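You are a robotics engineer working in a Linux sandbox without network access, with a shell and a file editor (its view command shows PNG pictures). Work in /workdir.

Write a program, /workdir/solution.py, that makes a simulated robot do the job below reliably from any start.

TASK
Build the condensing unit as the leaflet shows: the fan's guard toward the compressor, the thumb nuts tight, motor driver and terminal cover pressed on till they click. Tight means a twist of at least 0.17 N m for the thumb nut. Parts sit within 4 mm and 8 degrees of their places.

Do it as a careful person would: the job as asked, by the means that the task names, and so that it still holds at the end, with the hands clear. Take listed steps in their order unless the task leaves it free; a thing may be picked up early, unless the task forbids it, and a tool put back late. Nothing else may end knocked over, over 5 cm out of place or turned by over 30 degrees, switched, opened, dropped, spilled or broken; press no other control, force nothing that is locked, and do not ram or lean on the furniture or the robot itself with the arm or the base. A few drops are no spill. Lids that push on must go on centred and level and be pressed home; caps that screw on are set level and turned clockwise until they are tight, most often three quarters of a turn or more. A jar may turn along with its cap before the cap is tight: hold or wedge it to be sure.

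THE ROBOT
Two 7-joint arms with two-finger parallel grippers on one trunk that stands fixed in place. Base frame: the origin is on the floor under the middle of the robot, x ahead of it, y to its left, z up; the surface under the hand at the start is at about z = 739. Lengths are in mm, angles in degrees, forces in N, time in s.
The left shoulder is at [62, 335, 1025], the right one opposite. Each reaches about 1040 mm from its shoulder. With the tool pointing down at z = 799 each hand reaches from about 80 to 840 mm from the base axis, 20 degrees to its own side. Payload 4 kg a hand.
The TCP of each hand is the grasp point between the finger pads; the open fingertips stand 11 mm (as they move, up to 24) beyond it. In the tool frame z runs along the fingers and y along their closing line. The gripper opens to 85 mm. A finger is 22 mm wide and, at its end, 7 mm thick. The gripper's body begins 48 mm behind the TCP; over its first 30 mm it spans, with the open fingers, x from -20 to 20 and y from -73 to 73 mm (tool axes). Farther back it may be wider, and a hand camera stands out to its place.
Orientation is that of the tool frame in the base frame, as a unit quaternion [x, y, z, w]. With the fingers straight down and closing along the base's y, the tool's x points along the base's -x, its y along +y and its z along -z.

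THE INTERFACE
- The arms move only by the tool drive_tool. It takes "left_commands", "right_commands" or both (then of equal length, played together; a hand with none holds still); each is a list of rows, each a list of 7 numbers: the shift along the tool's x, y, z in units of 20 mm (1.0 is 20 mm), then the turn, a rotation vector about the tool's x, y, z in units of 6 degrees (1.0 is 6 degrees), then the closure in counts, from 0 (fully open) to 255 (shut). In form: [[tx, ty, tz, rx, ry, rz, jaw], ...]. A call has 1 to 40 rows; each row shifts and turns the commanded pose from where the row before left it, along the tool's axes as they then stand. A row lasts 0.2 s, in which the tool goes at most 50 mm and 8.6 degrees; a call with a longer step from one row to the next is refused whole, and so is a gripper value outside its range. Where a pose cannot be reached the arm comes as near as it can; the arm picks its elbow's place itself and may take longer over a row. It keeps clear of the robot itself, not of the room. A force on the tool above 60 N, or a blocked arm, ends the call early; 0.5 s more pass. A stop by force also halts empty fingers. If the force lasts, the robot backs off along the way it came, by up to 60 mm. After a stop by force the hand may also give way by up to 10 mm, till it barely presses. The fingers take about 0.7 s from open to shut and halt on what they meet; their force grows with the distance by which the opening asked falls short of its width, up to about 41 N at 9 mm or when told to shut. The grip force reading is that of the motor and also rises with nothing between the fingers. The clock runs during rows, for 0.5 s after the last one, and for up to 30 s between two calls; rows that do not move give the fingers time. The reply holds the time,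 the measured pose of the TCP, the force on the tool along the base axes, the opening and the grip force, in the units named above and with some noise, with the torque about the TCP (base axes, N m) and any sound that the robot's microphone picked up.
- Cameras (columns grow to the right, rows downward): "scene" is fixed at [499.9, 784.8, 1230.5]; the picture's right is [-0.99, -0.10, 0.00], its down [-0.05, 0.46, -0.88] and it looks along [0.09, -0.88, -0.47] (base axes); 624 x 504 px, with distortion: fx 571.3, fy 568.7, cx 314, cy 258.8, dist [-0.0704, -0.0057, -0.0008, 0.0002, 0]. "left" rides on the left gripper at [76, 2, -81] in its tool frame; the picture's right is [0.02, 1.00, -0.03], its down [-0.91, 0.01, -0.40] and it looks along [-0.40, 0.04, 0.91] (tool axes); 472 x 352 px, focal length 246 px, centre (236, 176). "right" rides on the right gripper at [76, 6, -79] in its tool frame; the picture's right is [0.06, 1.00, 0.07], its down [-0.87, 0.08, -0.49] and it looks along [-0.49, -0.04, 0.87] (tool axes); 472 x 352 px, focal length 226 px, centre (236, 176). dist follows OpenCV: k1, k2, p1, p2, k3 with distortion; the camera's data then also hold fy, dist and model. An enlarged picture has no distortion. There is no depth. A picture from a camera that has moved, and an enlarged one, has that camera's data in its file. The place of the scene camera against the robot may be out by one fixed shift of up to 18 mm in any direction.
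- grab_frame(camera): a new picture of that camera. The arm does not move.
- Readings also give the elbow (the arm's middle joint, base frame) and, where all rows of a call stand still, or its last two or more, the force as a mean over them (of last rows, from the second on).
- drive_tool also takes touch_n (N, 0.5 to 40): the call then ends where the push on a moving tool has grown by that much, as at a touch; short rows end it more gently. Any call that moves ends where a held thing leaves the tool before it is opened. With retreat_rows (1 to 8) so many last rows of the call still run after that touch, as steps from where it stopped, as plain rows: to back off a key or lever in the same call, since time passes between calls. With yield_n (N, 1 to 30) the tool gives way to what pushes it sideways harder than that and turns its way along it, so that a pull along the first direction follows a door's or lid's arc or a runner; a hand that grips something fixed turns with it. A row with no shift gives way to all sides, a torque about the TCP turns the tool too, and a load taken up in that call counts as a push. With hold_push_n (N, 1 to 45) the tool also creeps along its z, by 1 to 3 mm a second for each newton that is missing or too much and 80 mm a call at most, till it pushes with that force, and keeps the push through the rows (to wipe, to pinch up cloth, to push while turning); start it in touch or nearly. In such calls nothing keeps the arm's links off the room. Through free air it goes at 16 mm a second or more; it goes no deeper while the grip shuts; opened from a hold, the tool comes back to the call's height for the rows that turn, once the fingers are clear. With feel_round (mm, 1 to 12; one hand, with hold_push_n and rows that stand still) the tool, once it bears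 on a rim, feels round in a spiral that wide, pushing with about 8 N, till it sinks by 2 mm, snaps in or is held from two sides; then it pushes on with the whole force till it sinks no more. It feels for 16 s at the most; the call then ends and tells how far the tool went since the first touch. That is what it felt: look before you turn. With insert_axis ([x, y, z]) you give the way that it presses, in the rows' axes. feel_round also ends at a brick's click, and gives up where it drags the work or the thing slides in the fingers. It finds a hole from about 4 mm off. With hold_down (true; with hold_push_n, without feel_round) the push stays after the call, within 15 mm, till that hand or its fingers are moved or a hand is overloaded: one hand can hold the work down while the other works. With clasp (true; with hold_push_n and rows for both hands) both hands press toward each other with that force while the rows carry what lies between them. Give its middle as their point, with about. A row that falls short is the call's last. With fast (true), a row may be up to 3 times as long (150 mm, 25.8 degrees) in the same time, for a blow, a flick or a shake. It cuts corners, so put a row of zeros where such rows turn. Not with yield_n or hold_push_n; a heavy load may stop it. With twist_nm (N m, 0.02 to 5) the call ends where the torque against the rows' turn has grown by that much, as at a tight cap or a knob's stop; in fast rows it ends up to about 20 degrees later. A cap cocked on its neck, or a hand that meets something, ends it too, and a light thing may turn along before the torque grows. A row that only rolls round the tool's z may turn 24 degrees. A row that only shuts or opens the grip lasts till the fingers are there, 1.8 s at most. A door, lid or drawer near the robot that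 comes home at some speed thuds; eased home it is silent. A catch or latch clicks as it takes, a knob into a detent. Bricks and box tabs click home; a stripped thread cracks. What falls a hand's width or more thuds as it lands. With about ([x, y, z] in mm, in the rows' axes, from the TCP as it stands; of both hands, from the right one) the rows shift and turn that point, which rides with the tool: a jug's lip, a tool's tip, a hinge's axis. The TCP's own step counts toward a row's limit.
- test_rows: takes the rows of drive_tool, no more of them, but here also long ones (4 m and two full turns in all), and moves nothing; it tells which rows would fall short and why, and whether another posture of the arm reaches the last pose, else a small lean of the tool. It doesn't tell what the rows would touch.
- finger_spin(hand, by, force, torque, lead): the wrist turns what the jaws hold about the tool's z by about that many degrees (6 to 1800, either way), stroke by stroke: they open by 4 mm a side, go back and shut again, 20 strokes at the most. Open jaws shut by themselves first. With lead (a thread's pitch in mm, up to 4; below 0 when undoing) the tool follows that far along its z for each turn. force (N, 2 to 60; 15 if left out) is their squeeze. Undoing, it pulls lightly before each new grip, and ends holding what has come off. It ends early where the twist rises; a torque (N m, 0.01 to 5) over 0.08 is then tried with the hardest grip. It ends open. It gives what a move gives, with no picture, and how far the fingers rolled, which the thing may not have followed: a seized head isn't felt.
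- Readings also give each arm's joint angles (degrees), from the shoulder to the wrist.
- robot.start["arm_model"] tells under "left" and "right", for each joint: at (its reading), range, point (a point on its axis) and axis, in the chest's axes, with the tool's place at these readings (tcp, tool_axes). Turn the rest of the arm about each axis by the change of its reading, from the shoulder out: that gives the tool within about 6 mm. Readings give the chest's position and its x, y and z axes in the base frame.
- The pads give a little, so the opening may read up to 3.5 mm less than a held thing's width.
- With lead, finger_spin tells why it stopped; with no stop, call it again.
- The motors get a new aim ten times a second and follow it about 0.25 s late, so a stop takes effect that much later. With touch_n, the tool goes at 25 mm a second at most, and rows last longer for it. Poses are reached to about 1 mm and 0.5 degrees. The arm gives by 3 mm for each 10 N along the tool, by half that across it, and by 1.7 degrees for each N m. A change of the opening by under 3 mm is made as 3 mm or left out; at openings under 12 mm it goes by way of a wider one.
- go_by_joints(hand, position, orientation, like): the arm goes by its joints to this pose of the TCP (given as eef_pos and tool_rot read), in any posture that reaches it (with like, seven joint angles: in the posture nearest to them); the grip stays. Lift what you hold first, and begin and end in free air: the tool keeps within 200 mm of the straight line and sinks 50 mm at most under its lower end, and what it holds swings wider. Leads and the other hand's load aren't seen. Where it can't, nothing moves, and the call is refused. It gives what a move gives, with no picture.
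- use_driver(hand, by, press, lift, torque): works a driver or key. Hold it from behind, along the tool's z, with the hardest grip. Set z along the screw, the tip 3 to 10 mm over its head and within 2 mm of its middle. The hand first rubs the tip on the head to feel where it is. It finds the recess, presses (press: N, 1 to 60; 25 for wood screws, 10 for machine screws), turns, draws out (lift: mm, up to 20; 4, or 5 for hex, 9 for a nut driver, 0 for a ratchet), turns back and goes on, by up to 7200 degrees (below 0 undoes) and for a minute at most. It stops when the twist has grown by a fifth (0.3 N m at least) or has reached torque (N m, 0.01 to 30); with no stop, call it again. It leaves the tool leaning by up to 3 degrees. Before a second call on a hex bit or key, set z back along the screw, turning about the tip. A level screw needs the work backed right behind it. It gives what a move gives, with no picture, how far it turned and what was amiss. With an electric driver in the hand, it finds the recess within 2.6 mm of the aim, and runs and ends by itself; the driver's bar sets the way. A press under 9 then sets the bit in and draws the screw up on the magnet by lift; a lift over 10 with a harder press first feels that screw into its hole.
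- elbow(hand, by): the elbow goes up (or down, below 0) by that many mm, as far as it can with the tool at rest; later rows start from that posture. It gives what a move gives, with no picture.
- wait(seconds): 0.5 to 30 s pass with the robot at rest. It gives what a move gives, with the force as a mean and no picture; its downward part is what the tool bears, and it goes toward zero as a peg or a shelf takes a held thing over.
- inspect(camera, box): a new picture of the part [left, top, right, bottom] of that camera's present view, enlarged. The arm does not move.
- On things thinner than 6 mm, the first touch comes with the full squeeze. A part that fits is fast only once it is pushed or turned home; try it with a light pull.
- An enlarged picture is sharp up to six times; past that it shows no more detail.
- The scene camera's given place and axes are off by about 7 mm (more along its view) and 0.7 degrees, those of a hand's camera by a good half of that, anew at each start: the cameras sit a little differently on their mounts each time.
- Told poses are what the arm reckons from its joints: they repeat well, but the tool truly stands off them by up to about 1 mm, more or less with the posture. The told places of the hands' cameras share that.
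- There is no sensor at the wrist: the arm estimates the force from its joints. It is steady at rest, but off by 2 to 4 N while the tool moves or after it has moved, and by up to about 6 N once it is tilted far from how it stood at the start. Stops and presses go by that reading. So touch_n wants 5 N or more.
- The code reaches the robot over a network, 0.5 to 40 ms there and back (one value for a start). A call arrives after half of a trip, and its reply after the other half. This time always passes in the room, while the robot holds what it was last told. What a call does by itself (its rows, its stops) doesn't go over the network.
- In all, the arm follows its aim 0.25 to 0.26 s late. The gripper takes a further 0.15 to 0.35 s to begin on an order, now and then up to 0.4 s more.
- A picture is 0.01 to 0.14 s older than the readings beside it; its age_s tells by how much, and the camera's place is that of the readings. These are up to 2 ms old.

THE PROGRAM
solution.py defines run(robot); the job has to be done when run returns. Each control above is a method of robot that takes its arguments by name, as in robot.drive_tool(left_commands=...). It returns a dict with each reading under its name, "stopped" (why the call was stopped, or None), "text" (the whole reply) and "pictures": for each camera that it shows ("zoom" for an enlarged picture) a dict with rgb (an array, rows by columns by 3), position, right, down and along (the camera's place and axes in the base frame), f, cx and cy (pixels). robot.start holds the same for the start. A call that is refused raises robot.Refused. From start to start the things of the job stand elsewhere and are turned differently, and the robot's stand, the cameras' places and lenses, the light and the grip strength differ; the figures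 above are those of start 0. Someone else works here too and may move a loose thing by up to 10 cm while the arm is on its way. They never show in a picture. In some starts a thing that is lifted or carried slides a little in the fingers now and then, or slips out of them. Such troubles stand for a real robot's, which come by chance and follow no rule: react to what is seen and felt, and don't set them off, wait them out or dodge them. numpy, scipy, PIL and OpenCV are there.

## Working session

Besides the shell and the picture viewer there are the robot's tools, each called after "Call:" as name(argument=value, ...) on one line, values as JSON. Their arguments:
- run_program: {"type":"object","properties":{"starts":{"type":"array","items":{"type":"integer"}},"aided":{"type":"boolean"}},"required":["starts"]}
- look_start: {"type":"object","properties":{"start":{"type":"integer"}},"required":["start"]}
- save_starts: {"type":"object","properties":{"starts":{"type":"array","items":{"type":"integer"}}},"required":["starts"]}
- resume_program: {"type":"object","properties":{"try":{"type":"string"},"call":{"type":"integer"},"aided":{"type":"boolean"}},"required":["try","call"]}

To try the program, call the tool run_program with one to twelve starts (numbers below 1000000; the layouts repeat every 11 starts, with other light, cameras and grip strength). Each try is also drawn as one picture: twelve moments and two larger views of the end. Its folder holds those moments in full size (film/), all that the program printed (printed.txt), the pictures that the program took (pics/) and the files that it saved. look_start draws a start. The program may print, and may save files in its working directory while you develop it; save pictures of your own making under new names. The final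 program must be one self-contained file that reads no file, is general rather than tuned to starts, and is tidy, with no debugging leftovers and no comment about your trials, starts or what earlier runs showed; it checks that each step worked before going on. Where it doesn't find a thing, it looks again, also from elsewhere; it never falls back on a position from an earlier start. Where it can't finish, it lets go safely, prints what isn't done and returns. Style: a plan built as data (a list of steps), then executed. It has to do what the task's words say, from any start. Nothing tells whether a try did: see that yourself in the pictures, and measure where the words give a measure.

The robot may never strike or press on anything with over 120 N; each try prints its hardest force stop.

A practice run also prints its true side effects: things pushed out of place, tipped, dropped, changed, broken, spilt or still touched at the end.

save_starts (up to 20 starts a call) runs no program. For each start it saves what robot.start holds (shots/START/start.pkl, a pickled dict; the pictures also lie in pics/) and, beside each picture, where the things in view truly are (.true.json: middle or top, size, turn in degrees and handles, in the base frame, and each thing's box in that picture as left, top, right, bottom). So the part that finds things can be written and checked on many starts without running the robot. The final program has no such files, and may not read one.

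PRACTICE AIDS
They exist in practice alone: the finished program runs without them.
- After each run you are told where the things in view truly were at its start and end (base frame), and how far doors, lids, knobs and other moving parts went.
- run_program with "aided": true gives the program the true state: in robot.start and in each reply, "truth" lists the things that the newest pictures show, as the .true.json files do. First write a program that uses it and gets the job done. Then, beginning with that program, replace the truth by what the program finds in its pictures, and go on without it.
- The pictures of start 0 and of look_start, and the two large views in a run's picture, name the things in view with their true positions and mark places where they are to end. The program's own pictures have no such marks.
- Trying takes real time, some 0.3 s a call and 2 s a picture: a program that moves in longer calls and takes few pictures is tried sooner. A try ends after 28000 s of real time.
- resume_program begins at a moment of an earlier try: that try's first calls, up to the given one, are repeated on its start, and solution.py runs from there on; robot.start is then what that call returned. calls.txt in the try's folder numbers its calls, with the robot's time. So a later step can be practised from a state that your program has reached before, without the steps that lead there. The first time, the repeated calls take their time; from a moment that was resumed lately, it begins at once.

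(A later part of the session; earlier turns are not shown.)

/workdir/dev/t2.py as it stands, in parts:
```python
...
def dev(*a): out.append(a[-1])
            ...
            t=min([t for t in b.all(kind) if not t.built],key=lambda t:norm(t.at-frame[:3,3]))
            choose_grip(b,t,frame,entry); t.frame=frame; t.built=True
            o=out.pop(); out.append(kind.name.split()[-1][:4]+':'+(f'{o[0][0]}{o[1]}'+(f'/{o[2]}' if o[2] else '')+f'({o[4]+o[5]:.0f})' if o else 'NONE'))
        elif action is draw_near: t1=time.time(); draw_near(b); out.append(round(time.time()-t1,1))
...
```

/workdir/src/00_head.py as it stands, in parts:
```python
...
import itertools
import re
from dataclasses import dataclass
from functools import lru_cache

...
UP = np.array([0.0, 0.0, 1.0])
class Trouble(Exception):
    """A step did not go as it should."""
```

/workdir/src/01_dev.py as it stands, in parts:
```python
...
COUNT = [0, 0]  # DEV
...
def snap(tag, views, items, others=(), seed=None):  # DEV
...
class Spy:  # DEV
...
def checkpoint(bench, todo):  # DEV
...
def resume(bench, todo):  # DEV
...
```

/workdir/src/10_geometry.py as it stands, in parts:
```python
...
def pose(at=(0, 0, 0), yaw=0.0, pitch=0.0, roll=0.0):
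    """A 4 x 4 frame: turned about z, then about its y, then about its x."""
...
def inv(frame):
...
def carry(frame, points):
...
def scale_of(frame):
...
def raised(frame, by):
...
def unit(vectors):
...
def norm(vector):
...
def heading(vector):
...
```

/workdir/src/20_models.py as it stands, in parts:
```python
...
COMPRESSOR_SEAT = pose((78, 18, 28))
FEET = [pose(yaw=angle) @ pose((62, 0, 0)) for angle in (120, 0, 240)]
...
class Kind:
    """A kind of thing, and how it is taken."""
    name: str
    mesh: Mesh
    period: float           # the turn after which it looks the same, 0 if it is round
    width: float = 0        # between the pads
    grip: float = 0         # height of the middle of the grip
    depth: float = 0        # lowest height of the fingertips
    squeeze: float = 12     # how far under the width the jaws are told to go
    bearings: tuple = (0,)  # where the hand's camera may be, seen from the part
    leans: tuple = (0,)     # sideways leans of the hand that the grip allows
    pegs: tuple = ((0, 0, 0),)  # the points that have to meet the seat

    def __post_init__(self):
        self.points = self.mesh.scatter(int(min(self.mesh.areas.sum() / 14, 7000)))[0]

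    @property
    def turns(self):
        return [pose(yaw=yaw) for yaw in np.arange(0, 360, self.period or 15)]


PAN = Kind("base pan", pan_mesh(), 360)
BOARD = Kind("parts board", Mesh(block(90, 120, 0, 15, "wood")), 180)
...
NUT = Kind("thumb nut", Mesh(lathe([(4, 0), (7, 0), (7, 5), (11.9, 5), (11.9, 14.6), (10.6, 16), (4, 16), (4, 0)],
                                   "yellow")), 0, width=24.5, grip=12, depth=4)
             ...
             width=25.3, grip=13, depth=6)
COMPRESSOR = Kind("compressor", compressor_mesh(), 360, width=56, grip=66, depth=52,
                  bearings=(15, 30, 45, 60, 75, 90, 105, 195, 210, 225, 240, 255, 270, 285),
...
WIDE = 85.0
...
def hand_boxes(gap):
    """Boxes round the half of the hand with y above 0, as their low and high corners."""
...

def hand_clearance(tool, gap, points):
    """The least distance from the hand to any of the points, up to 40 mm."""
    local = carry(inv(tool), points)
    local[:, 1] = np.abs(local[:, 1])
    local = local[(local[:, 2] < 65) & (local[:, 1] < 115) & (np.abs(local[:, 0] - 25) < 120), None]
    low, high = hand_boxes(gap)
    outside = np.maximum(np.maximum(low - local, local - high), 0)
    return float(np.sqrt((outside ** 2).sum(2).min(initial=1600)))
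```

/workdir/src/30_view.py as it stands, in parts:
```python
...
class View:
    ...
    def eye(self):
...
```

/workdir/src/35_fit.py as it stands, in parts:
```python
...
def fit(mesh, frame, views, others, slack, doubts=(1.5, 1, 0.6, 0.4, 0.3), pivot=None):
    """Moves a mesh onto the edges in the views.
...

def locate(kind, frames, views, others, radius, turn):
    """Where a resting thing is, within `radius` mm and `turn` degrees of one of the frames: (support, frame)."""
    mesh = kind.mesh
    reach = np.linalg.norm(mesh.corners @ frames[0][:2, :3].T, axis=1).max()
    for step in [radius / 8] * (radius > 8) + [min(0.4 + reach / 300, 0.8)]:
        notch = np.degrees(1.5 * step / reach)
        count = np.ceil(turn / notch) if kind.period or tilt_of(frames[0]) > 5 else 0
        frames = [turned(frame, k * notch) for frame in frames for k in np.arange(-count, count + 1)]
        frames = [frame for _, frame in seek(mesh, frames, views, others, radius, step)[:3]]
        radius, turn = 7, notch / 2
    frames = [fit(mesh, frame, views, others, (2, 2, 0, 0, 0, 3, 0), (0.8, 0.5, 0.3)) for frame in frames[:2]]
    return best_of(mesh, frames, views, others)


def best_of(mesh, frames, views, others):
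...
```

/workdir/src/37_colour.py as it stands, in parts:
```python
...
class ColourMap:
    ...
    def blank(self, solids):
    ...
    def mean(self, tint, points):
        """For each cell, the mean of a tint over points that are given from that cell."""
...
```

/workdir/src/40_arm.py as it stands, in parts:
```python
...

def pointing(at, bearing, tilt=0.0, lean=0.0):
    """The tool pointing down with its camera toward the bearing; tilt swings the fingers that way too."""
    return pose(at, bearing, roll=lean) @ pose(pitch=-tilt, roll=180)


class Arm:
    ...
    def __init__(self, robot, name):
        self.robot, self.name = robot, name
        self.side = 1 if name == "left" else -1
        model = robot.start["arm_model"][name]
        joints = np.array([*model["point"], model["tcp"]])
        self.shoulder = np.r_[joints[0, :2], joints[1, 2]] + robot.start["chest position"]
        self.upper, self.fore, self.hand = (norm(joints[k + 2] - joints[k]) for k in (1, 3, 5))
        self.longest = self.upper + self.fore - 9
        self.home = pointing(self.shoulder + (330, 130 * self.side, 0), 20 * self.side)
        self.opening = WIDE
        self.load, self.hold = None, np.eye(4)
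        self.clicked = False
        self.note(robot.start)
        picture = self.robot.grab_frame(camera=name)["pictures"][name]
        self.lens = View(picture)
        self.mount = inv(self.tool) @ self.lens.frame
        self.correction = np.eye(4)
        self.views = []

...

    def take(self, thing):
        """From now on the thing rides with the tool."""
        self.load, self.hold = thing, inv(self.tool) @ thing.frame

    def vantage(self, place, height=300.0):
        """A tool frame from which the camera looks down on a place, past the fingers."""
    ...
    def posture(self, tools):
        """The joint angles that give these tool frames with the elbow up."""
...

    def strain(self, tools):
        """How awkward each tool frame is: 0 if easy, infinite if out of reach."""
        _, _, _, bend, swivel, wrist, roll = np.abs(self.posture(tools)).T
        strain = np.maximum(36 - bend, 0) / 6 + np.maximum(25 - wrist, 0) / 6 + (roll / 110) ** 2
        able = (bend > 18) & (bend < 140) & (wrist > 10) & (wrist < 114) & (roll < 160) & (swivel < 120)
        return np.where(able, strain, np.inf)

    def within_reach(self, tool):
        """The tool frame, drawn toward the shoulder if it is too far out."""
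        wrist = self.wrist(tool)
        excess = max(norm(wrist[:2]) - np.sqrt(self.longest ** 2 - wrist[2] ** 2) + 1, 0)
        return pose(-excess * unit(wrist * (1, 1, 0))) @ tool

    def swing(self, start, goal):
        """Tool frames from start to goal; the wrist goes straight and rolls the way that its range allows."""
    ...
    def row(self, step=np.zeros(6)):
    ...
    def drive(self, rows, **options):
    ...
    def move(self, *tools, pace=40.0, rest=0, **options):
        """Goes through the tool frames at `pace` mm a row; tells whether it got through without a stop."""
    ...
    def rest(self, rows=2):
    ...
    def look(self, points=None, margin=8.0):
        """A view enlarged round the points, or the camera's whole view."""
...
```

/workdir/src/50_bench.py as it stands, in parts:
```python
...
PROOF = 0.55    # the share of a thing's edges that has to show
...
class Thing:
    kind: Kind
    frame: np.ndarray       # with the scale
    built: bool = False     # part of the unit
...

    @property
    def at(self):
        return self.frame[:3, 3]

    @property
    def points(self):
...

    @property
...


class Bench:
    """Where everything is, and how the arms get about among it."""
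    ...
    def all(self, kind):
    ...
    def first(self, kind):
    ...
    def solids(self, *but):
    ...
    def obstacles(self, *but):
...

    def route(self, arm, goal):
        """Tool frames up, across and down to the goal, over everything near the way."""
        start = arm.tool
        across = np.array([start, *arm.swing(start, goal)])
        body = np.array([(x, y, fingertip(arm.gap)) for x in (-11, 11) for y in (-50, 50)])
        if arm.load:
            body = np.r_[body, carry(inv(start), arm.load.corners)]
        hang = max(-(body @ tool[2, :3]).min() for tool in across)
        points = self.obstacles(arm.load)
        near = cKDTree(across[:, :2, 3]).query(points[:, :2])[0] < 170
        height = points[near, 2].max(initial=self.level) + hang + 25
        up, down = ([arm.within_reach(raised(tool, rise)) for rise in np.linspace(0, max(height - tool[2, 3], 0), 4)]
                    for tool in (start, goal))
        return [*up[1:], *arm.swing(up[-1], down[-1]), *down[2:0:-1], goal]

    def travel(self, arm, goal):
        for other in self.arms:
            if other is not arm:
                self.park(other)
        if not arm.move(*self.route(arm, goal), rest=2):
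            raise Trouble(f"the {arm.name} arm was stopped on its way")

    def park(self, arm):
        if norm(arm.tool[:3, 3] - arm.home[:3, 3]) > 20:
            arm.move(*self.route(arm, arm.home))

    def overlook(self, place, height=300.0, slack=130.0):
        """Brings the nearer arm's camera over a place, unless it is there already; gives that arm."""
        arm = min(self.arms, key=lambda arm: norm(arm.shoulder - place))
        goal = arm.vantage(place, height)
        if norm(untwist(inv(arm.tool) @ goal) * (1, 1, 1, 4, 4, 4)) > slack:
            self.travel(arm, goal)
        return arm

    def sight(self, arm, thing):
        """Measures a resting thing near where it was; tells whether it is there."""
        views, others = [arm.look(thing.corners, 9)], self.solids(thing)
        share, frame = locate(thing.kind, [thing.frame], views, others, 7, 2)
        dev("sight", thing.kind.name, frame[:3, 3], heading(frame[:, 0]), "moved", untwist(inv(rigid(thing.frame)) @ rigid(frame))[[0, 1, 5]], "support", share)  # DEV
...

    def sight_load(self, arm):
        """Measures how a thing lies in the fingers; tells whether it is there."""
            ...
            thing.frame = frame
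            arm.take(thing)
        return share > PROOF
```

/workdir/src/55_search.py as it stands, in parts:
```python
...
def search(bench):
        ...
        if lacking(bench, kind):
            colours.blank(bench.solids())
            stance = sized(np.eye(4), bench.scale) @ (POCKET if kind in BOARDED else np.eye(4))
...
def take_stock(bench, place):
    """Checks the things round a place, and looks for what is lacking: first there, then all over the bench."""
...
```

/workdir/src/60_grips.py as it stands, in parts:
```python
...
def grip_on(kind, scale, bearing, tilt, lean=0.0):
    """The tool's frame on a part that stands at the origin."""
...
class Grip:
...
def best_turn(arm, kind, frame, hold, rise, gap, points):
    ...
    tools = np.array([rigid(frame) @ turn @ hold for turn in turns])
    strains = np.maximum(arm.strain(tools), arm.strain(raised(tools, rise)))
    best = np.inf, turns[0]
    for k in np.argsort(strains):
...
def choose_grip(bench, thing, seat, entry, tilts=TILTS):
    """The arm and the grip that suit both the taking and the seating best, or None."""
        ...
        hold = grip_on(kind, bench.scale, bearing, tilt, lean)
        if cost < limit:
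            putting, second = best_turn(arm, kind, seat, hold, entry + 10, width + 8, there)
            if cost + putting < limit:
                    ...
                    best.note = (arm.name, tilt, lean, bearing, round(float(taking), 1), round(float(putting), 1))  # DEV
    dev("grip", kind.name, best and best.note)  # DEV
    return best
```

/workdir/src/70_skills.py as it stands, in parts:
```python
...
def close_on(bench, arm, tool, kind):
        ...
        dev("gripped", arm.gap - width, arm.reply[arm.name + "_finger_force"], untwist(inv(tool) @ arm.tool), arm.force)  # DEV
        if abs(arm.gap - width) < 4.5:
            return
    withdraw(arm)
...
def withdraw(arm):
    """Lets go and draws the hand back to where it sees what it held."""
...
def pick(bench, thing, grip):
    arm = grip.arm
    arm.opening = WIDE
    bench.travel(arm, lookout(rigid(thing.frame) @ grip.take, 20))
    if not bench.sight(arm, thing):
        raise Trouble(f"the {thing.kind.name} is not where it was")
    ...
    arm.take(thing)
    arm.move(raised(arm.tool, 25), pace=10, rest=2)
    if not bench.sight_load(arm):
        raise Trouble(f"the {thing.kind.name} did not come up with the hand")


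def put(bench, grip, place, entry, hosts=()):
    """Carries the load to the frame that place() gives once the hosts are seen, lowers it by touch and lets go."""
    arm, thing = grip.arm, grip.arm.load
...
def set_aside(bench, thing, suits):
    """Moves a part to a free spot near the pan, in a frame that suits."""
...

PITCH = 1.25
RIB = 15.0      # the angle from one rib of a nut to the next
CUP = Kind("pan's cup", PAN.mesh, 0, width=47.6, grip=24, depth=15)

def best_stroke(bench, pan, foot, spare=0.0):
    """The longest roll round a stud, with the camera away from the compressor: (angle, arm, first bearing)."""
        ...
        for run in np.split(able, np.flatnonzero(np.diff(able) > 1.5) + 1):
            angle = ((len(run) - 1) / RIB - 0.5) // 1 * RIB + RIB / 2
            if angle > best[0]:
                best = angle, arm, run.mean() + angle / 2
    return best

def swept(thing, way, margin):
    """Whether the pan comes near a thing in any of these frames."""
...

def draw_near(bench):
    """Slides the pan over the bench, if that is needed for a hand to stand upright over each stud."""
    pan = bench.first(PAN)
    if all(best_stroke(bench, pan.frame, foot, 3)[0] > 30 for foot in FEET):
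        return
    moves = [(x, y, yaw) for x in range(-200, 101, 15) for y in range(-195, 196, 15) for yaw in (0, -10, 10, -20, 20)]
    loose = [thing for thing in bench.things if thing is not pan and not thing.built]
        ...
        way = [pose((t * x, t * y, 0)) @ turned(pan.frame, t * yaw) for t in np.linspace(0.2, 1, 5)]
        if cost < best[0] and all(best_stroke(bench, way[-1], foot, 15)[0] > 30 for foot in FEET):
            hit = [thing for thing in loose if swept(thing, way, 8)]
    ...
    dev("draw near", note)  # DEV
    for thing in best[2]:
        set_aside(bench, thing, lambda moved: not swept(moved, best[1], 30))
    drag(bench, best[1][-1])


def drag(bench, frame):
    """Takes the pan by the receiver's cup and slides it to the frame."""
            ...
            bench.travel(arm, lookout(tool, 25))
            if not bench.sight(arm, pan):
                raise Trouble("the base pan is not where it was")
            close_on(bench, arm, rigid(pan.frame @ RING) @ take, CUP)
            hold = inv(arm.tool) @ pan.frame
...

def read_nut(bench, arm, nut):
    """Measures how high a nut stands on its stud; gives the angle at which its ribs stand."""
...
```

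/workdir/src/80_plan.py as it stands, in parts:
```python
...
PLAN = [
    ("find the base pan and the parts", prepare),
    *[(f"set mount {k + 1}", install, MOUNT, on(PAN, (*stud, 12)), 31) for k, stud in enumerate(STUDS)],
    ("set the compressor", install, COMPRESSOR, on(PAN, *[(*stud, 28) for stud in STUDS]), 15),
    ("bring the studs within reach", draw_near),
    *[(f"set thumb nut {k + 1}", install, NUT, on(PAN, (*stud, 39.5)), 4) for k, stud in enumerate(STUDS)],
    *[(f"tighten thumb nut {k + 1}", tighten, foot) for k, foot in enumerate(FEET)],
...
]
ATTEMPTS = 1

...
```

```bash
cd /workdir && for n in 4 6; do echo == $n; grep -A70 "== tighten thumb nut 1" runs/019_start$n/dev.txt | cut -c1-130 | sed -n '2,52p' | paste - - | cut -c1-230; done; echo == 9; grep -A200 "== tighten thumb nut 1" runs/019_start9/dev.txt | grep -v " nut \[" | cut -c1-150 | sed 's/; the comm.*\[/ [/' | head -100
```

```text
== 4
[220] sight thumb nut [712.23 -27.59 778.21] 0.67 moved [0.76 0.77 0.33] support 0.83	[222]    nut [712.29 -27.63 777.91] 0.83 32.21
[222]   tighten right 52.5 7.4 -3.07 0 [0.41 0.83 0.52]	[225]    nut [712.37 -27.68 777.11] 0.87 22.01
[225]   tighten right 52.5 6.6 3.07 0 [-0.27 -0.52  0.92]	[228]    nut [712.41 -27.7  776.58] 0.86 14.43
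[228]   tighten right 52.5 6.07 2.89 0 [ 0.29 -0.1   1.45]	[231]    nut [712.42 -27.71 775.6 ] 0.84 18.84
[231]   tighten right 52.5 5.09 2.73 0 [-0.22  0.21  0.53]	[234]    nut [712.24 -27.6  775.02] 0.87 19.11
[234]   tighten right 52.5 4.5 3.11 0 [-0.54 -0.7   0.71]	[237]    nut [712.32 -27.64 774.36] 0.89 24.81
[237]   tighten right 52.5 3.84 2.43 0 [-0.12  0.54  0.57]	[240]    nut [712.31 -27.64 773.65] 0.88 28.62
[240]   tighten right 52.5 3.14 3.21 0 [0.19 0.24 0.18]	[243]    nut [712.37 -27.68 772.79] 0.89 22.28
[243]   tighten right 52.5 2.27 2.87 0 [0.13 0.18 1.24]	[246]    nut [712.44 -27.72 772.31] 0.88 16.47
[246]   tighten right 52.5 1.8 1.67 0 [-0.24 -0.08  0.52]	[249]    nut [712.46 -27.74 771.56] 0.88 18.46
[249]   tighten right 52.5 1.04 3.37 0 [-0.26  0.14  0.27]	[252]    nut [712.35 -27.67 771.22] 0.9 13.53
[252]   tighten right 52.5 0.71 0.83 0 [ 0.45 -0.13 -0.09]	[253]    stopped in row 5 (right hand): the torque grew by the amount asked; the commanded pose is now the measured one
[256]    nut [712.32 -27.65 771.36] 0.91 26.44	[256]   tighten right 52.5 0.85 1.06 0 [-0.02 -0.75  0.07]
[257]    stopped in row 13 (right hand): the torque grew by the amount asked; the commanded pose is now the measured one	[260]    nut [712.28 -27.62 771.09] 0.87 12.77
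[260]   tighten right 52.5 0.57 6.68 0 [-0.08 -0.08  0.45]	[261]    stopped in row 4 (right hand): the torque grew by the amount asked; the commanded pose is now the measured one
[264]    nut [712.27 -27.62 771.54] 0.91 26.9	[264]   tighten right 52.5 1.02 -2.21 0 [ 0.03 -0.38 -0.71]
[265]    stopped in row 4 (right hand): the torque grew by the amount asked; the commanded pose is now the measured one	[268]    nut [712.27 -27.62 771.23] 0.89 7.48
[268]   tighten right 52.5 0.71 3.44 0 [0.33 0.62 0.7 ]	[271]    nut [712.19 -27.57 771.57] 0.9 17.27
[271]   tighten right 52.5 1.05 6.06 0 [ 0.01 -0.83 -0.14]	[272]    stopped in row 14 (right hand): the torque grew by the amount asked; the commanded pose is now the measured one
[275]    nut [712.16 -27.55 771.13] 0.89 11.4	[275]   tighten right 52.5 0.61 4.54 0 [ 0.04 -0.35  0.8 ]
[276]    stopped in row 4 (right hand): the torque grew by the amount asked; the commanded pose is now the measured one	[279]    nut [712.24 -27.6  771.2 ] 0.9 15.57
[279]   tighten right 52.5 0.69 3.53 0 [-0.54  0.5  -0.37]	[282]    nut [712.16 -27.55 771.48] 0.89 21.62
[282]   tighten right 52.5 0.97 3.93 0 [-0.06  0.15 -0.25]	[283]    stopped in row 13 (right hand): the torque grew by the amount asked; the commanded pose is now the measured one
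[286]    nut [711.98 -27.44 771.95] 0.9 14.15	[286]   tighten right 52.5 1.44 3.01 0 [ 0.32 -0.06 -0.32]
[287]    stopped in row 4 (right hand): the torque grew by the amount asked; the commanded pose is now the measured one	[290]    nut [712.04 -27.48 771.67] 0.85 20.6
[290]   tighten right 52.5 1.15 4.53 0 [-0.24 -0.42  1.16]	
== 6
[203] sight thumb nut [ 753.4  -160.17  781.74] -0.48 moved [-0.41  0.52  0.06] support 0.84	[205]    nut [ 753.34 -160.11  781.43] 0.87 5.53
[205]   tighten right 52.5 7.2 -5.12 0 [ 0.66 -0.39  0.26]	[208]    nut [ 753.41 -160.17  780.81] 0.88 16.79
[208]   tighten right 52.5 6.58 5.86 0 [ 0.49  0.27 -0.51]	[211]    nut [ 753.52 -160.29  780.49] 0.85 18.34
[211]   tighten right 52.5 6.26 4.95 0 [-0.62 -0.11  1.1 ]	[214]    nut [ 753.47 -160.23  779.91] 0.87 14.99
[214]   tighten right 52.5 5.68 5.34 0 [ 0.23  0.03 -0.01]	[217]    nut [ 753.49 -160.26  778.59] 0.85 9.81
[217]   tighten right 52.5 4.36 4.96 0 [ 0.21 -0.34  1.7 ]	[220]    nut [ 753.49 -160.25  778.2 ] 0.84 13.51
[220]   tighten right 52.5 3.97 4.97 0 [ 0.01 -0.15  0.89]	[223]    nut [ 753.58 -160.35  777.81] 0.86 8.05
[223]   tighten right 52.5 3.58 6.85 0 [ 0.02 -0.65 -0.82]	[226]    nut [ 753.56 -160.33  777.25] 0.84 11.26
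[226]   tighten right 52.5 3.02 4.16 0 [0.04 0.63 1.15]	[229]    nut [ 753.59 -160.36  776.26] 0.87 16.15
[229]   tighten right 52.5 2.03 6.56 0 [ 0.01 -0.24  0.24]	[232]    nut [ 753.48 -160.25  775.85] 0.88 13.66
[232]   tighten right 52.5 1.62 4.43 0 [0.52 0.25 0.84]	[235]    nut [ 753.46 -160.23  775.23] 0.86 15.83
[235]   tighten right 52.5 1.0 3.86 0 [-0.06  0.83  1.16]	[236]    stopped in row 5 (right hand): the torque grew by the amount asked; the commanded pose is now the measured one
[239]    nut [ 753.58 -160.35  774.99] 0.83 10.07	[239]   tighten right 52.5 0.76 3.55 0 [-0.18  0.05  0.2 ]
[240]    stopped in row 3 (right hand): the torque grew by the amount asked; the commanded pose is now the measured one	[243]    nut [ 753.52 -160.29  775.27] 0.81 12.17
[243]   tighten right 52.5 1.04 4.95 0 [ 0.38 -0.01 -0.27]	[244]    stopped in row 5 (right hand): the torque grew by the amount asked; the commanded pose is now the measured one
[247]    nut [ 753.39 -160.17  775.11] 0.85 6.89	[247]   tighten right 52.5 0.88 2.38 0 [ 0.41 -0.53  0.59]
[248]    stopped in row 25 (right hand): the torque grew by the amount asked; the commanded pose is now the measured one	[251]    nut [ 753.46 -160.23  774.59] 0.88 12.96
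[251]   tighten right 52.5 0.36 -3.25 0 [-0.06  0.03  0.81]	[252]    stopped in row 6 (right hand): the torque grew by the amount asked; the commanded pose is now the measured one
[255]    nut [ 753.36 -160.13  775.01] 0.86 9.62	[255]   tighten right 52.5 0.78 -2.91 1 [ 0.14  0.23 -0.22]
[256]    stopped in row 6 (right hand): the torque grew by the amount asked; the commanded pose is now the measured one	[259]    nut [ 753.37 -160.14  774.95] 0.83 10.19
[259]   tighten right 52.5 0.72 -2.47 0 [-0.07 -0.06  0.74]	[260]    stopped in row 3 (right hand): the torque grew by the amount asked; the commanded pose is now the measured one
[263]    nut [ 753.38 -160.16  774.76] 0.84 7.5	[263]   tighten right 52.5 0.53 -4.74 0 [0.02 0.36 0.53]
[264]    stopped in row 3 (right hand): the torque grew by the amount asked; the commanded pose is now the measured one	[267]    nut [ 753.33 -160.1   774.7 ] 0.85 9.9
[267]   tighten right 52.5 0.47 -4.05 0 [ 0.27 -0.2   0.2 ]	[268]    stopped in row 6 (right hand): the torque grew by the amount asked; the commanded pose is now the measured one
[271]    nut [ 753.31 -160.08  774.6 ] 0.85 8.53	[271]   tighten right 52.5 0.37 -5.52 0 [-0.31  0.28  0.2 ]
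[272]    stopped in row 6 (right hand): the torque grew by the amount asked; the commanded pose is now the measured one	
== 9
[214] == tighten thumb nut 1 366
[218]   tighten left 52.5 7.6 5.77 0 [ 0.05 -0.23 -0.49]
[221]   tighten left 52.5 7.1 1.73 0 [0.09 0.12 0.41]
[224]   tighten left 52.5 5.94 2.44 0 [0.22 0.54 0.87]
[227]   tighten left 52.5 5.4 2.43 0 [-0.54 -0.72  0.11]
[230]   tighten left 52.5 5.07 1.1 0 [0.16 0.69 0.24]
[233]   tighten left 52.5 4.12 2.71 0 [0.18 0.2  0.89]
[236]   tighten left 52.5 4.03 1.0 0 [-0.    0.32  0.08]
[239]   tighten left 52.5 3.12 0.99 0 [-0.37  0.06  0.89]
[242]   tighten left 52.5 2.09 2.08 0 [-0.59  0.73  1.12]
[245]   tighten left 52.5 2.07 1.09 0 [ 0.45 -0.63 -0.26]
[248]   tighten left 52.5 1.31 1.33 0 [0.2  0.42 0.41]
[251]   tighten left 52.5 0.74 -0.59 0 [ 0.35  0.07 -0.53]
[254]   tighten left 52.5 -0.14 0.94 0 [0.01 0.23 0.65]
[257]   tighten left 52.5 0.09 0.53 1 [-0.11 -0.18 -1.48]
[260]   tighten left 52.5 -0.57 2.64 2 [0.17 0.49 0.99]
[261] == tighten thumb nut 2 810
[265]   tighten left 52.5 7.8 -7.39 0 [0.57 0.51 0.41]
[268]   tighten left 52.5 6.92 4.73 0 [0.17 0.21 0.79]
[271]   tighten left 52.5 6.6 4.63 0 [ 0.57 -0.19  0.32]
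[274]   tighten left 52.5 5.38 4.43 0 [-0.23 -0.72  1.43]
[277]   tighten left 52.5 4.82 4.21 0 [-0.25  0.1   0.09]
[280]   tighten left 52.5 4.44 4.05 0 [ 0.   -0.22  0.47]
[283]   tighten left 52.5 3.81 4.81 0 [-0.21  0.24  0.2 ]
[286]   tighten left 52.5 3.32 4.5 0 [-0.01  0.04  0.19]
[289]   tighten left 52.5 2.38 5.26 0 [-0.24 -0.05  1.53]
[292]   tighten left 52.5 1.72 5.05 0 [-0.34  0.23  1.39]
[295]   tighten left 52.5 1.12 4.52 0 [-0.64  0.77 -0.01]
[298]   tighten left 52.5 0.49 4.07 0 [-0.14  0.46 -0.48]
[301]   tighten left 52.5 0.05 4.5 0 [-0.27 -0.34 -0.14]
[304]   tighten left 52.5 0.28 4.77 1 [-0.04 -0.45 -0.17]
[307]   tighten left 52.5 -0.32 4.71 2 [-0.26 -0.15  0.33]
[308] == tighten thumb nut 3 1340
[312]   tighten left 37.5 7.69 4.82 0 [0.83 0.26 0.32]
[315]   tighten left 37.5 6.79 0.69 0 [0.62 0.76 1.32]
[318]   tighten left 37.5 6.48 -4.73 0 [-0.87 -0.24  0.73]
[321]   tighten left 37.5 5.68 -4.39 0 [-0.43 -0.22  0.23]
[324]   tighten left 37.5 5.38 0.87 0 [-0.25  0.12  0.03]
[327]   tighten left 37.5 4.71 2.69 0 [-0.35  0.05  0.9 ]
[330]   tighten left 37.5 4.16 -6.39 0 [0.15 0.48 0.75]
[333]   tighten left 37.5 3.85 -4.31 0 [-0.87  0.19 -0.84]
[336]   tighten left 37.5 3.11 -5.08 0 [-0.13  0.41  0.4 ]
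[339]   tighten left 37.5 2.52 -6.4 0 [-0.19  0.2   0.69]
[342]   tighten left 37.5 1.73 -5.19 0 [-0.25  0.12  1.08]
[345]   tighten left 37.5 1.01 -2.6 0 [0.4  0.03 1.3 ]
[348]   tighten left 37.5 0.61 0.83 0 [ 0.31 -0.44  0.1 ]
[351]   tighten left 37.5 -0.09 -0.38 0 [-0.35 -0.02  0.4 ]
[354]   tighten left 37.5 0.2 5.02 0 [-0.94 -0.22 -1.19]
[357]   tighten left 37.5 0.21 5.67 1 [-0.79  0.26 -0.4 ]
[360]   tighten left 37.5 0.08 1.19 0 [-0.64  0.38  0.43]
[363]   tighten left 37.5 -0.46 -6.43 0 [ 0.15 -0.25  0.47]
[366]   tighten left 37.5 -0.22 6.81 1 [ 0.12 -0.44 -0.56]
[369]   tighten left 37.5 -0.69 -0.75 0 [-0.62  0.    0.9 ]
[370]    stopped in row 4 (left hand): the torque grew by the amount asked; the commanded pose is now the measured one
[373]   tighten left 37.5 -0.55 -5.86 0 [ 0.52 -0.04  0.06]
[376]   tighten left 37.5 -1.03 -0.28 0 [-0.5  -0.17  0.65]
[377]    stopped in row 4 (left hand): the torque grew by the amount asked; the commanded pose is now the measured one
[380]   tighten left 37.5 -0.4 7.37 0 [ 0.66 -0.29 -0.59]
[381]    stopped in row 4 (left hand): the torque grew by the amount asked; the commanded pose is now the measured one
[384]   tighten left 37.5 -0.75 7.09 1 [ 0.21 -0.07  0.26]
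[385]    stopped in row 3 (left hand): the torque grew by the amount asked; the commanded pose is now the measured one
[388]   tighten left 37.5 -0.43 -0.69 0 [ 0.21 -0.04 -0.26]
[389]    stopped in row 3 (left hand): the torque grew by the amount asked; the commanded pose is now the measured one
[392]   tighten left 37.5 -0.04 -0.61 1 [-0.05 -0.38  0.25]
[393]    stopped in row 4 (left hand): the torque grew by the amount asked; the commanded pose is now the measured one
[396]   tighten left 37.5 -0.94 -0.85 2 [-0.21 -0.6   0.05]
[397] == set the motor driver 1740
[397] grip motor driver None
[397] grip motor driver ('left', 0, 0, 0, 0.1, 3.1)
[397] grip motor driver ('left', 30, 0, 0, 0.2, 0.7)
[399] sight motor driver [883.47 278.68 739.31] 26.74 moved [-0.27 -1.05 -0.06] support 0.94
[402] gripped -0.13 42.8 [-0.36  0.29 -0.14 -0.19 -0.04 -0.12] [1.  1.8 2.4]
[404] in hand motor driver [-0.17  0.63  0.07  0.29 -0.    0.07] support 0.93
[406] in hand motor driver [ 0.14  0.02  0.15  0.1   0.   -0.11] support 0.95
[408]   down None [ 0.18 -0.76 -0.2 ] [1.5 2.1 5. ]
[410] grip motor driver ('left', 0, 0, 0, 0.1, 3.1)
[412] sight motor driver [690.3  240.14 739.31] 26.73 moved [ 0.33 -0.01 -0.07] support 0.97
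[415] gripped -0.13 42.7 [ 0.43 -0.86 -0.31 -0.06 -0.25 -0.21] [0.2 1.5 0.4]
[417] in hand motor driver [-0.23 -0.75  0.33  0.07  0.17 -0.21] support 0.97
[419] in hand motor driver [-0.1  -0.4  -0.09  0.13 -0.06 -0.01] support 0.94
[420] sight base pan [523.38 437.13 739.31] -12.49 moved [-0.08 -0.22 -0.05] support 0.77
[422]   down None [ 0.6 -0.2  0.8] [-1.2  2.1  5.4]
[425] sight motor driver [617.2  337.89 751.37] -12.72 moved [ 0.49 -0.21 -0.23] support 0.94
[425] == press the motor driver home 1786
[425] grip motor driver ('left', 0, 0, 0, 3.2, 2.6)
[427] sight motor driver [617.41 337.92 751.37] -12.69 moved [0.19 0.08 0.02] support 0.95
[430]   press 25 True stopped in row 8 (left hand): the force on the tool changed by as much as was asked; the commanded pose now lies on the row's li
[432] == set the terminal cover 1798
[432] grip terminal cover ('left', 0, 0, 0, 0.0, 2.4)
[432] grip terminal cover ('left', 0, 0, 0, 0.0, 2.4)
[434] sight terminal cover [652.28  52.17 739.31] -0.9 moved [ 0.47 -1.47 -0.65] support 0.95
[437] gripped -0.23 43.4 [-0.08  0.01 -0.51 -0.03 -0.11  0.32] [0.9 1.2 1.6]
[439] in hand terminal cover [ 0.05 -0.17  0.07  0.06  0.13 -0.02] support 0.95
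[441] in hand terminal cover [ 0.23  0.07  0.05  0.18 -0.17 -0.1 ] support 0.94
[442] sight compressor [603.64 437.58 767.45] -12.06 moved [0.04 0.15 0.72] support 0.82
[444]   down None [0.39 0.27 1.1 ] [1.2 1.5 6.2]
[447] sight terminal cover [612.52 429.63 850.88] -1.62 moved [-0.67  0.25 -1.62] support 0.93
[447] == press the terminal cover home 1821
[447] grip terminal cover ('left', 0, 0, 0, 1.0, 2.4)
[449] sight terminal cover [612.54 429.86 850.88] -1.62 moved [ 0.01  0.24 -0.  ] support 0.95
```

```bash
cd /workdir && python3 - <<'E'
s=open('src/40_arm.py').read()
a=s.index('    def strain('); b=s.index('    def within_reach')
s=s[:a]+'''    def strain(self, tools, weight=0.0):
        """How awkward each tool frame is with a load of that weight (N): 0 if easy, infinite if out of reach."""
        tools = np.reshape(tools, (-1, 4, 4))
        _, dip, _, bend, swivel, wrist, roll = np.abs(self.posture(tools)).T
        out = np.linalg.norm(tools[:, :2, 3] - self.shoulder[:2], axis=1) / 1000
        moment = 16.4 * np.sin(np.radians(dip)) + 6.1 * np.sin(np.radians(dip + bend)) + (11.9 + weight) * out
        strain = np.maximum([(36 - bend) / 6, (25 - wrist) / 6, 3 * (moment - EASY_MOMENT)], 0).sum(0)
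        able = (bend > 18) & (bend < 140) & (wrist > 10) & (wrist < 114) & (roll < 160) & (swivel < 120)
        return np.where(able, strain + (roll / 110) ** 2, np.inf)

'''+s[b:]
s=s.replace('''def pointing(at''','''EASY_MOMENT = 33.8      # N m that a shoulder lifts briskly, the arm's own weight included


def pointing(at''')
open('src/40_arm.py','w').write(s)

s=open('src/20_models.py').read()
s=s.replace('''    bearings: tuple = (0,)''','''    weight: float = 0       # N, where it matters
    bearings: tuple = (0,)''').replace("grip=66, depth=52,","grip=66, depth=52, weight=7,")
s=s.replace('''def hand_clearance(''','''def hand_corners(gap):
    return np.array([(x, side * y, z) for box in hand_boxes(gap).transpose(1, 2, 0)
                     for x, y, z, side in itertools.product(*box, (1, -1))])


def hand_clearance(''')
open('src/20_models.py','w').write(s)

s=open('src/60_grips.py').read()
s=s.replace('''    strains = np.maximum(arm.strain(tools), arm.strain(raised(tools, rise)))
''','''    weight = kind.weight * scale_of(frame) ** 3
    strains = np.maximum(arm.strain(tools, weight), arm.strain(raised(tools, rise), weight))
''').replace('''        if cost < limit:
''','''        if cost < limit and hand_clearance(hold, width + 12, kind.points * bench.scale) > 1:
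''').replace('''    dev("grip", kind.name, best and best.note)  # DEV
''','')
open('src/60_grips.py','w').write(s)

s=open('src/50_bench.py').read()
a=s.index('    def route('); b=s.index('    def overlook')
s=s[:a]+'''    def route(self, arm, goal):
        """Tool frames up, and then across and down to the goal, just high enough to clear everything on the way."""
        start = arm.tool
        across = np.array([start, *arm.swing(start, goal)])
        body = hand_corners(max(arm.gap, arm.opening))
        if arm.load:
            body = np.r_[body, carry(inv(start), arm.load.corners)]
        offsets = body @ across[:, :3, :3].transpose(0, 2, 1)
        widths, hangs = np.linalg.norm(offsets[..., :2], axis=2).max(0), -offsets[..., 2].min(0)
        points = self.obstacles(arm.load)
        distances = cKDTree(across[:, :2, 3]).query(points[:, :2])[0]
        height = max(points[distances < width + 30, 2].max(initial=self.level) + hang
                     for width, hang in zip(widths, hangs)) + (20 if arm.load else 45)
        up, down = ([arm.within_reach(raised(tool, rise)) for rise in np.linspace(0, max(height - tool[2, 3], 0), 4)]
                    for tool in (start, goal))
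        return up[1:], [*arm.swing(up[-1], down[-1]), *down[2:0:-1], goal]

    def travel(self, arm, goal):
        for other in self.arms:
            if other is not arm:
                self.park(other)
        self.follow(arm, goal)

    def park(self, arm):
        if norm(arm.tool[:3, 3] - arm.home[:3, 3]) > 20:
            self.follow(arm, arm.home)

    def follow(self, arm, goal):
        up, onward = self.route(arm, goal)
        for tools in [up, onward] if arm.load and arm.load.kind.weight else [up + onward]:
            through = arm.move(*tools, rest=2)
            if through and norm(arm.tool[:3, 3] - tools[-1][:3, 3]) > 4:
                dev("short", arm.tool[:3, 3] - tools[-1][:3, 3])  # DEV
                through = arm.move(tools[-1], rest=2) and arm.tool[2, 3] > tools[-1][2, 3] - 10
            if not through:
                raise Trouble(f"the {arm.name} arm was stopped on its way")

'''+s[b:]
s=s.replace("def sight(self, arm, thing):","def sight(self, arm, thing, radius=7.0, turn=2.0):").replace("arm.look(thing.corners, 9)","arm.look(thing.corners, radius + 2)").replace("others, 7, 2)","others, radius, turn)")
open('src/50_bench.py','w').write(s)

s=open('src/55_search.py').read()
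s=s.replace("colours.blank(bench.solids())","colours.blank(bench.solids(*bench.all(BOARD)))")
open('src/55_search.py','w').write(s)

s=open('src/70_skills.py').read()
a=s.index('def read_nut')
s=s[:a]+'''def read_height(bench, arm, nut):
    """Measures how far down its stud a nut has gone."""
    views, others = [arm.look(nut.corners, 4)], bench.solids(nut)
    frames = [fit(NUT.mesh, raised(nut.frame, rise), views, others, (0, 0.7, 2, 0, 0, 0, 0), (1, 0.5, 0.3),
                  pose(nut.at, heading(arm.tool[:, 0]))) for rise in (1, -1)]
    share, frame = best_of(NUT.mesh, frames, views, others)
    snap("turn", views, [(NUT.mesh, frame)], others, nut.frame)  # DEV
    if share < PROOF:
        raise Trouble("the thumb nut is not seen on its stud")
    nut.frame = frame
    return nut.at[2]


def tighten(bench, foot):
    """Turns a nut down stroke by stroke, until the twist stops the hand twice or the fingers only slip round it."""
    draw_near(bench)
    pan = bench.first(PAN)
    stud = carry(pan.frame @ COMPRESSOR_SEAT @ foot, (0, 0, 4))
    nut = min(bench.all(NUT), key=lambda thing: norm(thing.at - stud))
    angle, arm, bearing = best_stroke(bench, pan.frame, foot)
    width, third = NUT.width * bench.scale, np.r_[0, 0, 0, 0, 0, angle / 3]
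    arm.opening = width - 9
    stroke = [arm.row(), *[arm.row(third)] * 3]
    arm.opening = width + 8
    stroke += [arm.row(), *[arm.row(-third)] * 3]
    take = grip_on(NUT, bench.scale, bearing, 0)
    bench.travel(arm, pose(nut.at + 30 * UP) @ take)
    if not bench.sight(arm, nut):
        raise Trouble("the thumb nut is not on its stud")
    heights, stops, window = [], 0, int(np.ceil(120 / angle)) + 1
    while len(heights) < 30 and arm.move(pose(nut.at) @ take, pace=10, rest=2):
        heights.append(read_height(bench, arm, nut) - stud[2])
        stalled = len(heights) > window and heights[-1 - window] - heights[-1] < 0.8
        dev("  tighten", arm.name, angle, heights[-1], stops, stalled)  # DEV
        if heights[-1] < 2.5 and (stops >= 2 or stalled):
            arm.move(raised(arm.tool, 30), pace=15)
            return
        if not arm.drive(stroke * 5, twist_nm=0.5):
            stops += "torque" in arm.reply["stopped"] and heights[-1] < 3
            arm.rest()
    raise Trouble("the thumb nut does not come tight")
'''
s=s.replace('''PITCH = 1.25
RIB = 15.0      # the angle from one rib of a nut to the next
''','').replace('''            angle = ((len(run) - 1) / RIB - 0.5) // 1 * RIB + RIB / 2
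            if angle > best[0]:
                best = angle, arm, run.mean() + angle / 2
''','''            if len(run) - 1 > best[0]:
                best = len(run) - 1, arm, run[-1]
''').replace("foot, 3)[0] > 30","foot, 3)[0] > 35").replace("foot, 15)[0] > 30","foot, 20)[0] > 45")
s=s.replace('''    arm.move(raised(arm.tool, 25), pace=10, rest=2)
    if not bench.sight_load(arm):
        raise Trouble(f"the {thing.kind.name} did not come up''','''    arm.move(raised(arm.tool, 25), pace=10, rest=2)
    for _ in range(5 if thing.kind.weight else 0):
        if thing.at[2] < arm.source[2, 3] + 20 and not arm.reply["stopped"]:    # too heavy this far out
            dev("heavy", thing.at[2] - arm.source[2, 3])  # DEV
            arm.move(pose(25 * unit((arm.shoulder - thing.at) * (1, 1, 0))) @ arm.tool, pace=10, rest=2)
    if not bench.sight_load(arm):
        raise Trouble(f"the {thing.kind.name} did not come up''').replace('''    arm.take(thing)
    arm.move(raised''','''    arm.take(thing)
    arm.source = thing.frame
    arm.move(raised''').replace('''    arm = grip.arm
    arm.opening = WIDE
''','''    arm = grip.arm
    arm.opening = WIDE
    dev("grip", thing.kind.name, grip.note)  # DEV
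''').replace('''        if abs(arm.gap - width) < 4.5:
''','''        if abs(arm.gap - width) < 4.5 and arm.grips:
''')
s=s.replace('''            if not bench.sight(arm, pan):
                raise Trouble("the base pan did not follow the hand")
''','''            if not bench.sight(bench.overlook(pan.at), pan, 30, 25):
                raise Trouble("the base pan did not follow the hand")
''')
s=s.replace('''def draw_near(bench):
    """Slides the pan over the bench, if that is needed for a hand to stand upright over each stud."""
    pan = bench.first(PAN)
    if all(best_stroke(bench, pan.frame, foot, 3)[0] > 35 for foot in FEET):
        return
''','''def plan_slide(bench, pan):
    """The frames of the shortest slide that brings the studs within reach, and the parts that stand in its way."""
''').replace('''    for thing in best[2]:
        set_aside(bench, thing, lambda moved: not swept(moved, best[1], 30))
    drag(bench, best[1][-1])
''','''    return best[1:]


def draw_near(bench):
    """Slides the pan over the bench, if that is needed for a hand to stand upright over each stud."""
    pan = bench.first(PAN)
    for _ in range(4):
        if all(best_stroke(bench, pan.frame, foot, 3)[0] > 35 for foot in FEET):
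            return
        way, hit = plan_slide(bench, pan)
        for thing in hit:
            set_aside(bench, thing, lambda moved: not swept(moved, way, 30))
        drag(bench, way[-1])
    raise Trouble("the base pan does not come within reach")
''')
open('src/70_skills.py','w').write(s)

s=open('src/40_arm.py').read()
s=s.replace('''    def take(self''','''    @property
    def grips(self):
        return self.reply[self.name + "_finger_force"] > 4 and self.gap > self.opening + 1

    def take(self''').replace("self.load, self.hold = None, np.eye(4)","self.load, self.hold, self.source = None, np.eye(4), np.eye(4)")
open('src/40_arm.py','w').write(s)

s=open('src/80_plan.py').read()
l='''    ("bring the studs within reach", draw_near),\n'''
s=s.replace(l,'').replace('''    ("set the compressor"''',l+'''    ("set the compressor"''')
a=s.index('ATTEMPTS')
s=s[:a]+'''ATTEMPTS = 5


def free_hands(bench):
    """Sets down what a hand still holds, where it was taken, and forgets what a hand has lost."""
    for arm in bench.arms:
        thing = arm.load
        if thing:
            arm.rest()
            with suppress(Trouble):
                if arm.grips:
                    put(bench, Grip(0, arm, np.eye(4), np.eye(4)), lambda: arm.source, 10)
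        if arm.load:
            if arm.grips:
                arm.move(raised(arm.tool, bench.level - thing.points[:, 2].min()), pace=5, touch_n=8)
            withdraw(arm)
            bench.things.remove(thing)


def carry_out(bench, action, arguments):
    """Does a step; after a trouble it frees the hands, looks round and tries again."""
    for attempt in range(ATTEMPTS):
        try:
            return action(bench, *arguments)
        except Trouble as trouble:
            print("   !", COUNT[1], trouble); dev("TROUBLE", trouble)  # DEV
            place = max(bench.arms, key=lambda arm: norm(arm.tool - arm.home)).tool[:3, 3]
            free_hands(bench)
            if attempt + 1 == ATTEMPTS or (attempt and "was found" in str(trouble)):
                raise
            take_stock(bench, place)


def run(robot):
    robot = Spy(robot)  # DEV
    bench = Bench(robot)
    todo = list(PLAN)
    todo = resume(bench, todo)  # DEV
    while todo:
        name, action, *arguments = todo[0]
        checkpoint(bench, todo)  # DEV
        try:
            carry_out(bench, action, arguments)
        except (Trouble, robot.Refused) as trouble:
            print(f"FAILED {name}: {trouble}")
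        todo.pop(0)
    for arm in bench.arms:
        bench.park(arm)
    print("The condensing unit is built.")
'''
open('src/80_plan.py','w').write(s)
s=open('src/00_head.py').read()
s=s.replace("import re\n","import re\nfrom contextlib import suppress\n")
open('src/00_head.py','w').write(s)
s=open('src/50_bench.py').read()
s=s.replace('''        goal = arm.vantage(place, height)
''','''        goal, arm.opening = arm.vantage(place, height), WIDE
''')
open('src/50_bench.py','w').write(s)
s=open('dev/t2.py').read()
s=s.replace("choose_grip(b,t,frame,entry); t.frame","o=choose_grip(b,t,frame,entry); o=o and o.note; t.frame").replace("o=out.pop(); ","")
open('dev/plan_test.py','w').write(s)
E
python3 dev/plan_test.py
```

```text
0 moun:r18(1) moun:r6(0) moun:r0(0) (-65, -45, -10, []) 0.9 comp:r0(0) nut:r0(1) nut:r0(1) nut:r6(0) r60 r60 r53 driv:r0(4) cove:r0(3) fan:l18(0) rece:l6(0) cond:l24(7) pipe:l12(3) pipe:l0/24(10) 1
1 moun:l18(0) moun:r12(0) moun:l6(1) (-65, 0, -10, []) 0.7 comp:r48(11) nut:l0(4) nut:r12(0) nut:l18(1) l60 l60 l60 driv:r30(6) cove:r12(2) fan:l12(0) rece:l0(0) cond:l18(6) pipe:l0(1) pipe:l12(1) 2
2 moun:r24(1) moun:r12(0) moun:r6(0) (-110, -15, -10, ['thumb nut']) 7.1 comp:r6(0) nut:l48(6) nut:r0(1) nut:r6(1) r60 r60 r60 driv:r6(3) cove:r0(3) fan:l24(0) rece:l0(0) cond:l0(8) pipe:l0(1) pipe:l0/12(5) 8
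3 moun:l6(1) moun:r12(2) moun:r6(1) (-50, 0, 0, []) 0.4 comp:r30(0) nut:l0(6) nut:l0(0) nut:l6(0) l60 l60 r60 driv:r42(6) cove:r12(3) fan:l0(0) rece:l0(0) cond:l0(8) pipe:l0(2) pipe:l0(2) 2
4 moun:l30(1) moun:r12(2) moun:r6(0) (-125, -15, -10, ['thumb nut']) 8.3 comp:r12(0) nut:NONE nut:r0(1) nut:r6(1) r60 r60 r60 driv:r0(4) cove:r0(2) fan:l0(0) rece:l6(1) cond:l0(7) pipe:l0(1) pipe:l6(4) 10
5 moun:r18(0) moun:r6(0) moun:r0(0) (-95, 15, -10, []) 1.3 comp:r0(0) nut:r0(2) nut:r0(1) nut:r6(1) r60 r60 r60 driv:r0(3) cove:r0(2) fan:l18(0) rece:l6(0) cond:l0(7) pipe:l0(1) pipe:l0/-12(4) 2
6 moun:r12(0) moun:r0(0) moun:r0(0) (-50, 0, 0, []) 0.4 comp:r6(0) nut:r0(3) nut:r0(1) nut:r6(1) r60 r60 r60 driv:r0(3) cove:r0(2) fan:l12(0) rece:l6(1) cond:l18(6) pipe:l0(1) pipe:l0/24(7) 1
7 moun:l18(0) moun:r18(0) moun:r12(0) (-95, 0, -10, []) 1.3 comp:r36(5) nut:l18(2) nut:l0(0) nut:r0(1) l60 r60 r60 driv:r12(3) cove:r6(2) fan:l0(0) rece:l0(0) cond:l0(6) pipe:l0(1) pipe:l0(1) 2
8 moun:r18(1) moun:r6(0) moun:r0(1) (-95, 0, -10, []) 1.3 comp:r6(0) nut:r0(0) nut:r6(3) nut:r0(1) r60 r60 r60 driv:r0(4) cove:r0(3) fan:l12(0) rece:l0(0) cond:l0(8) pipe:l0(1) pipe:l6(5) 2
9 moun:l0(0) moun:l0(0) moun:l0(0) 0.0 comp:l12(0) nut:l12(1) nut:l0(0) nut:l6(0) l60 l60 l50 driv:NONE cove:l0(2) fan:l0(0) rece:l0(0) cond:l0(8) pipe:l0(1) pipe:l0(1) 0
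10 moun:r6(0) moun:r0(0) moun:r0(0) (-20, -15, 0, []) 0.3 comp:r0(1) nut:r0(4) nut:r0(1) nut:r0(1) r60 r60 r60 driv:r0(2) cove:r0(2) fan:l30(1) rece:l18(0) cond:l30(8) pipe:r24(2) pipe:r42/24(11) 1
```

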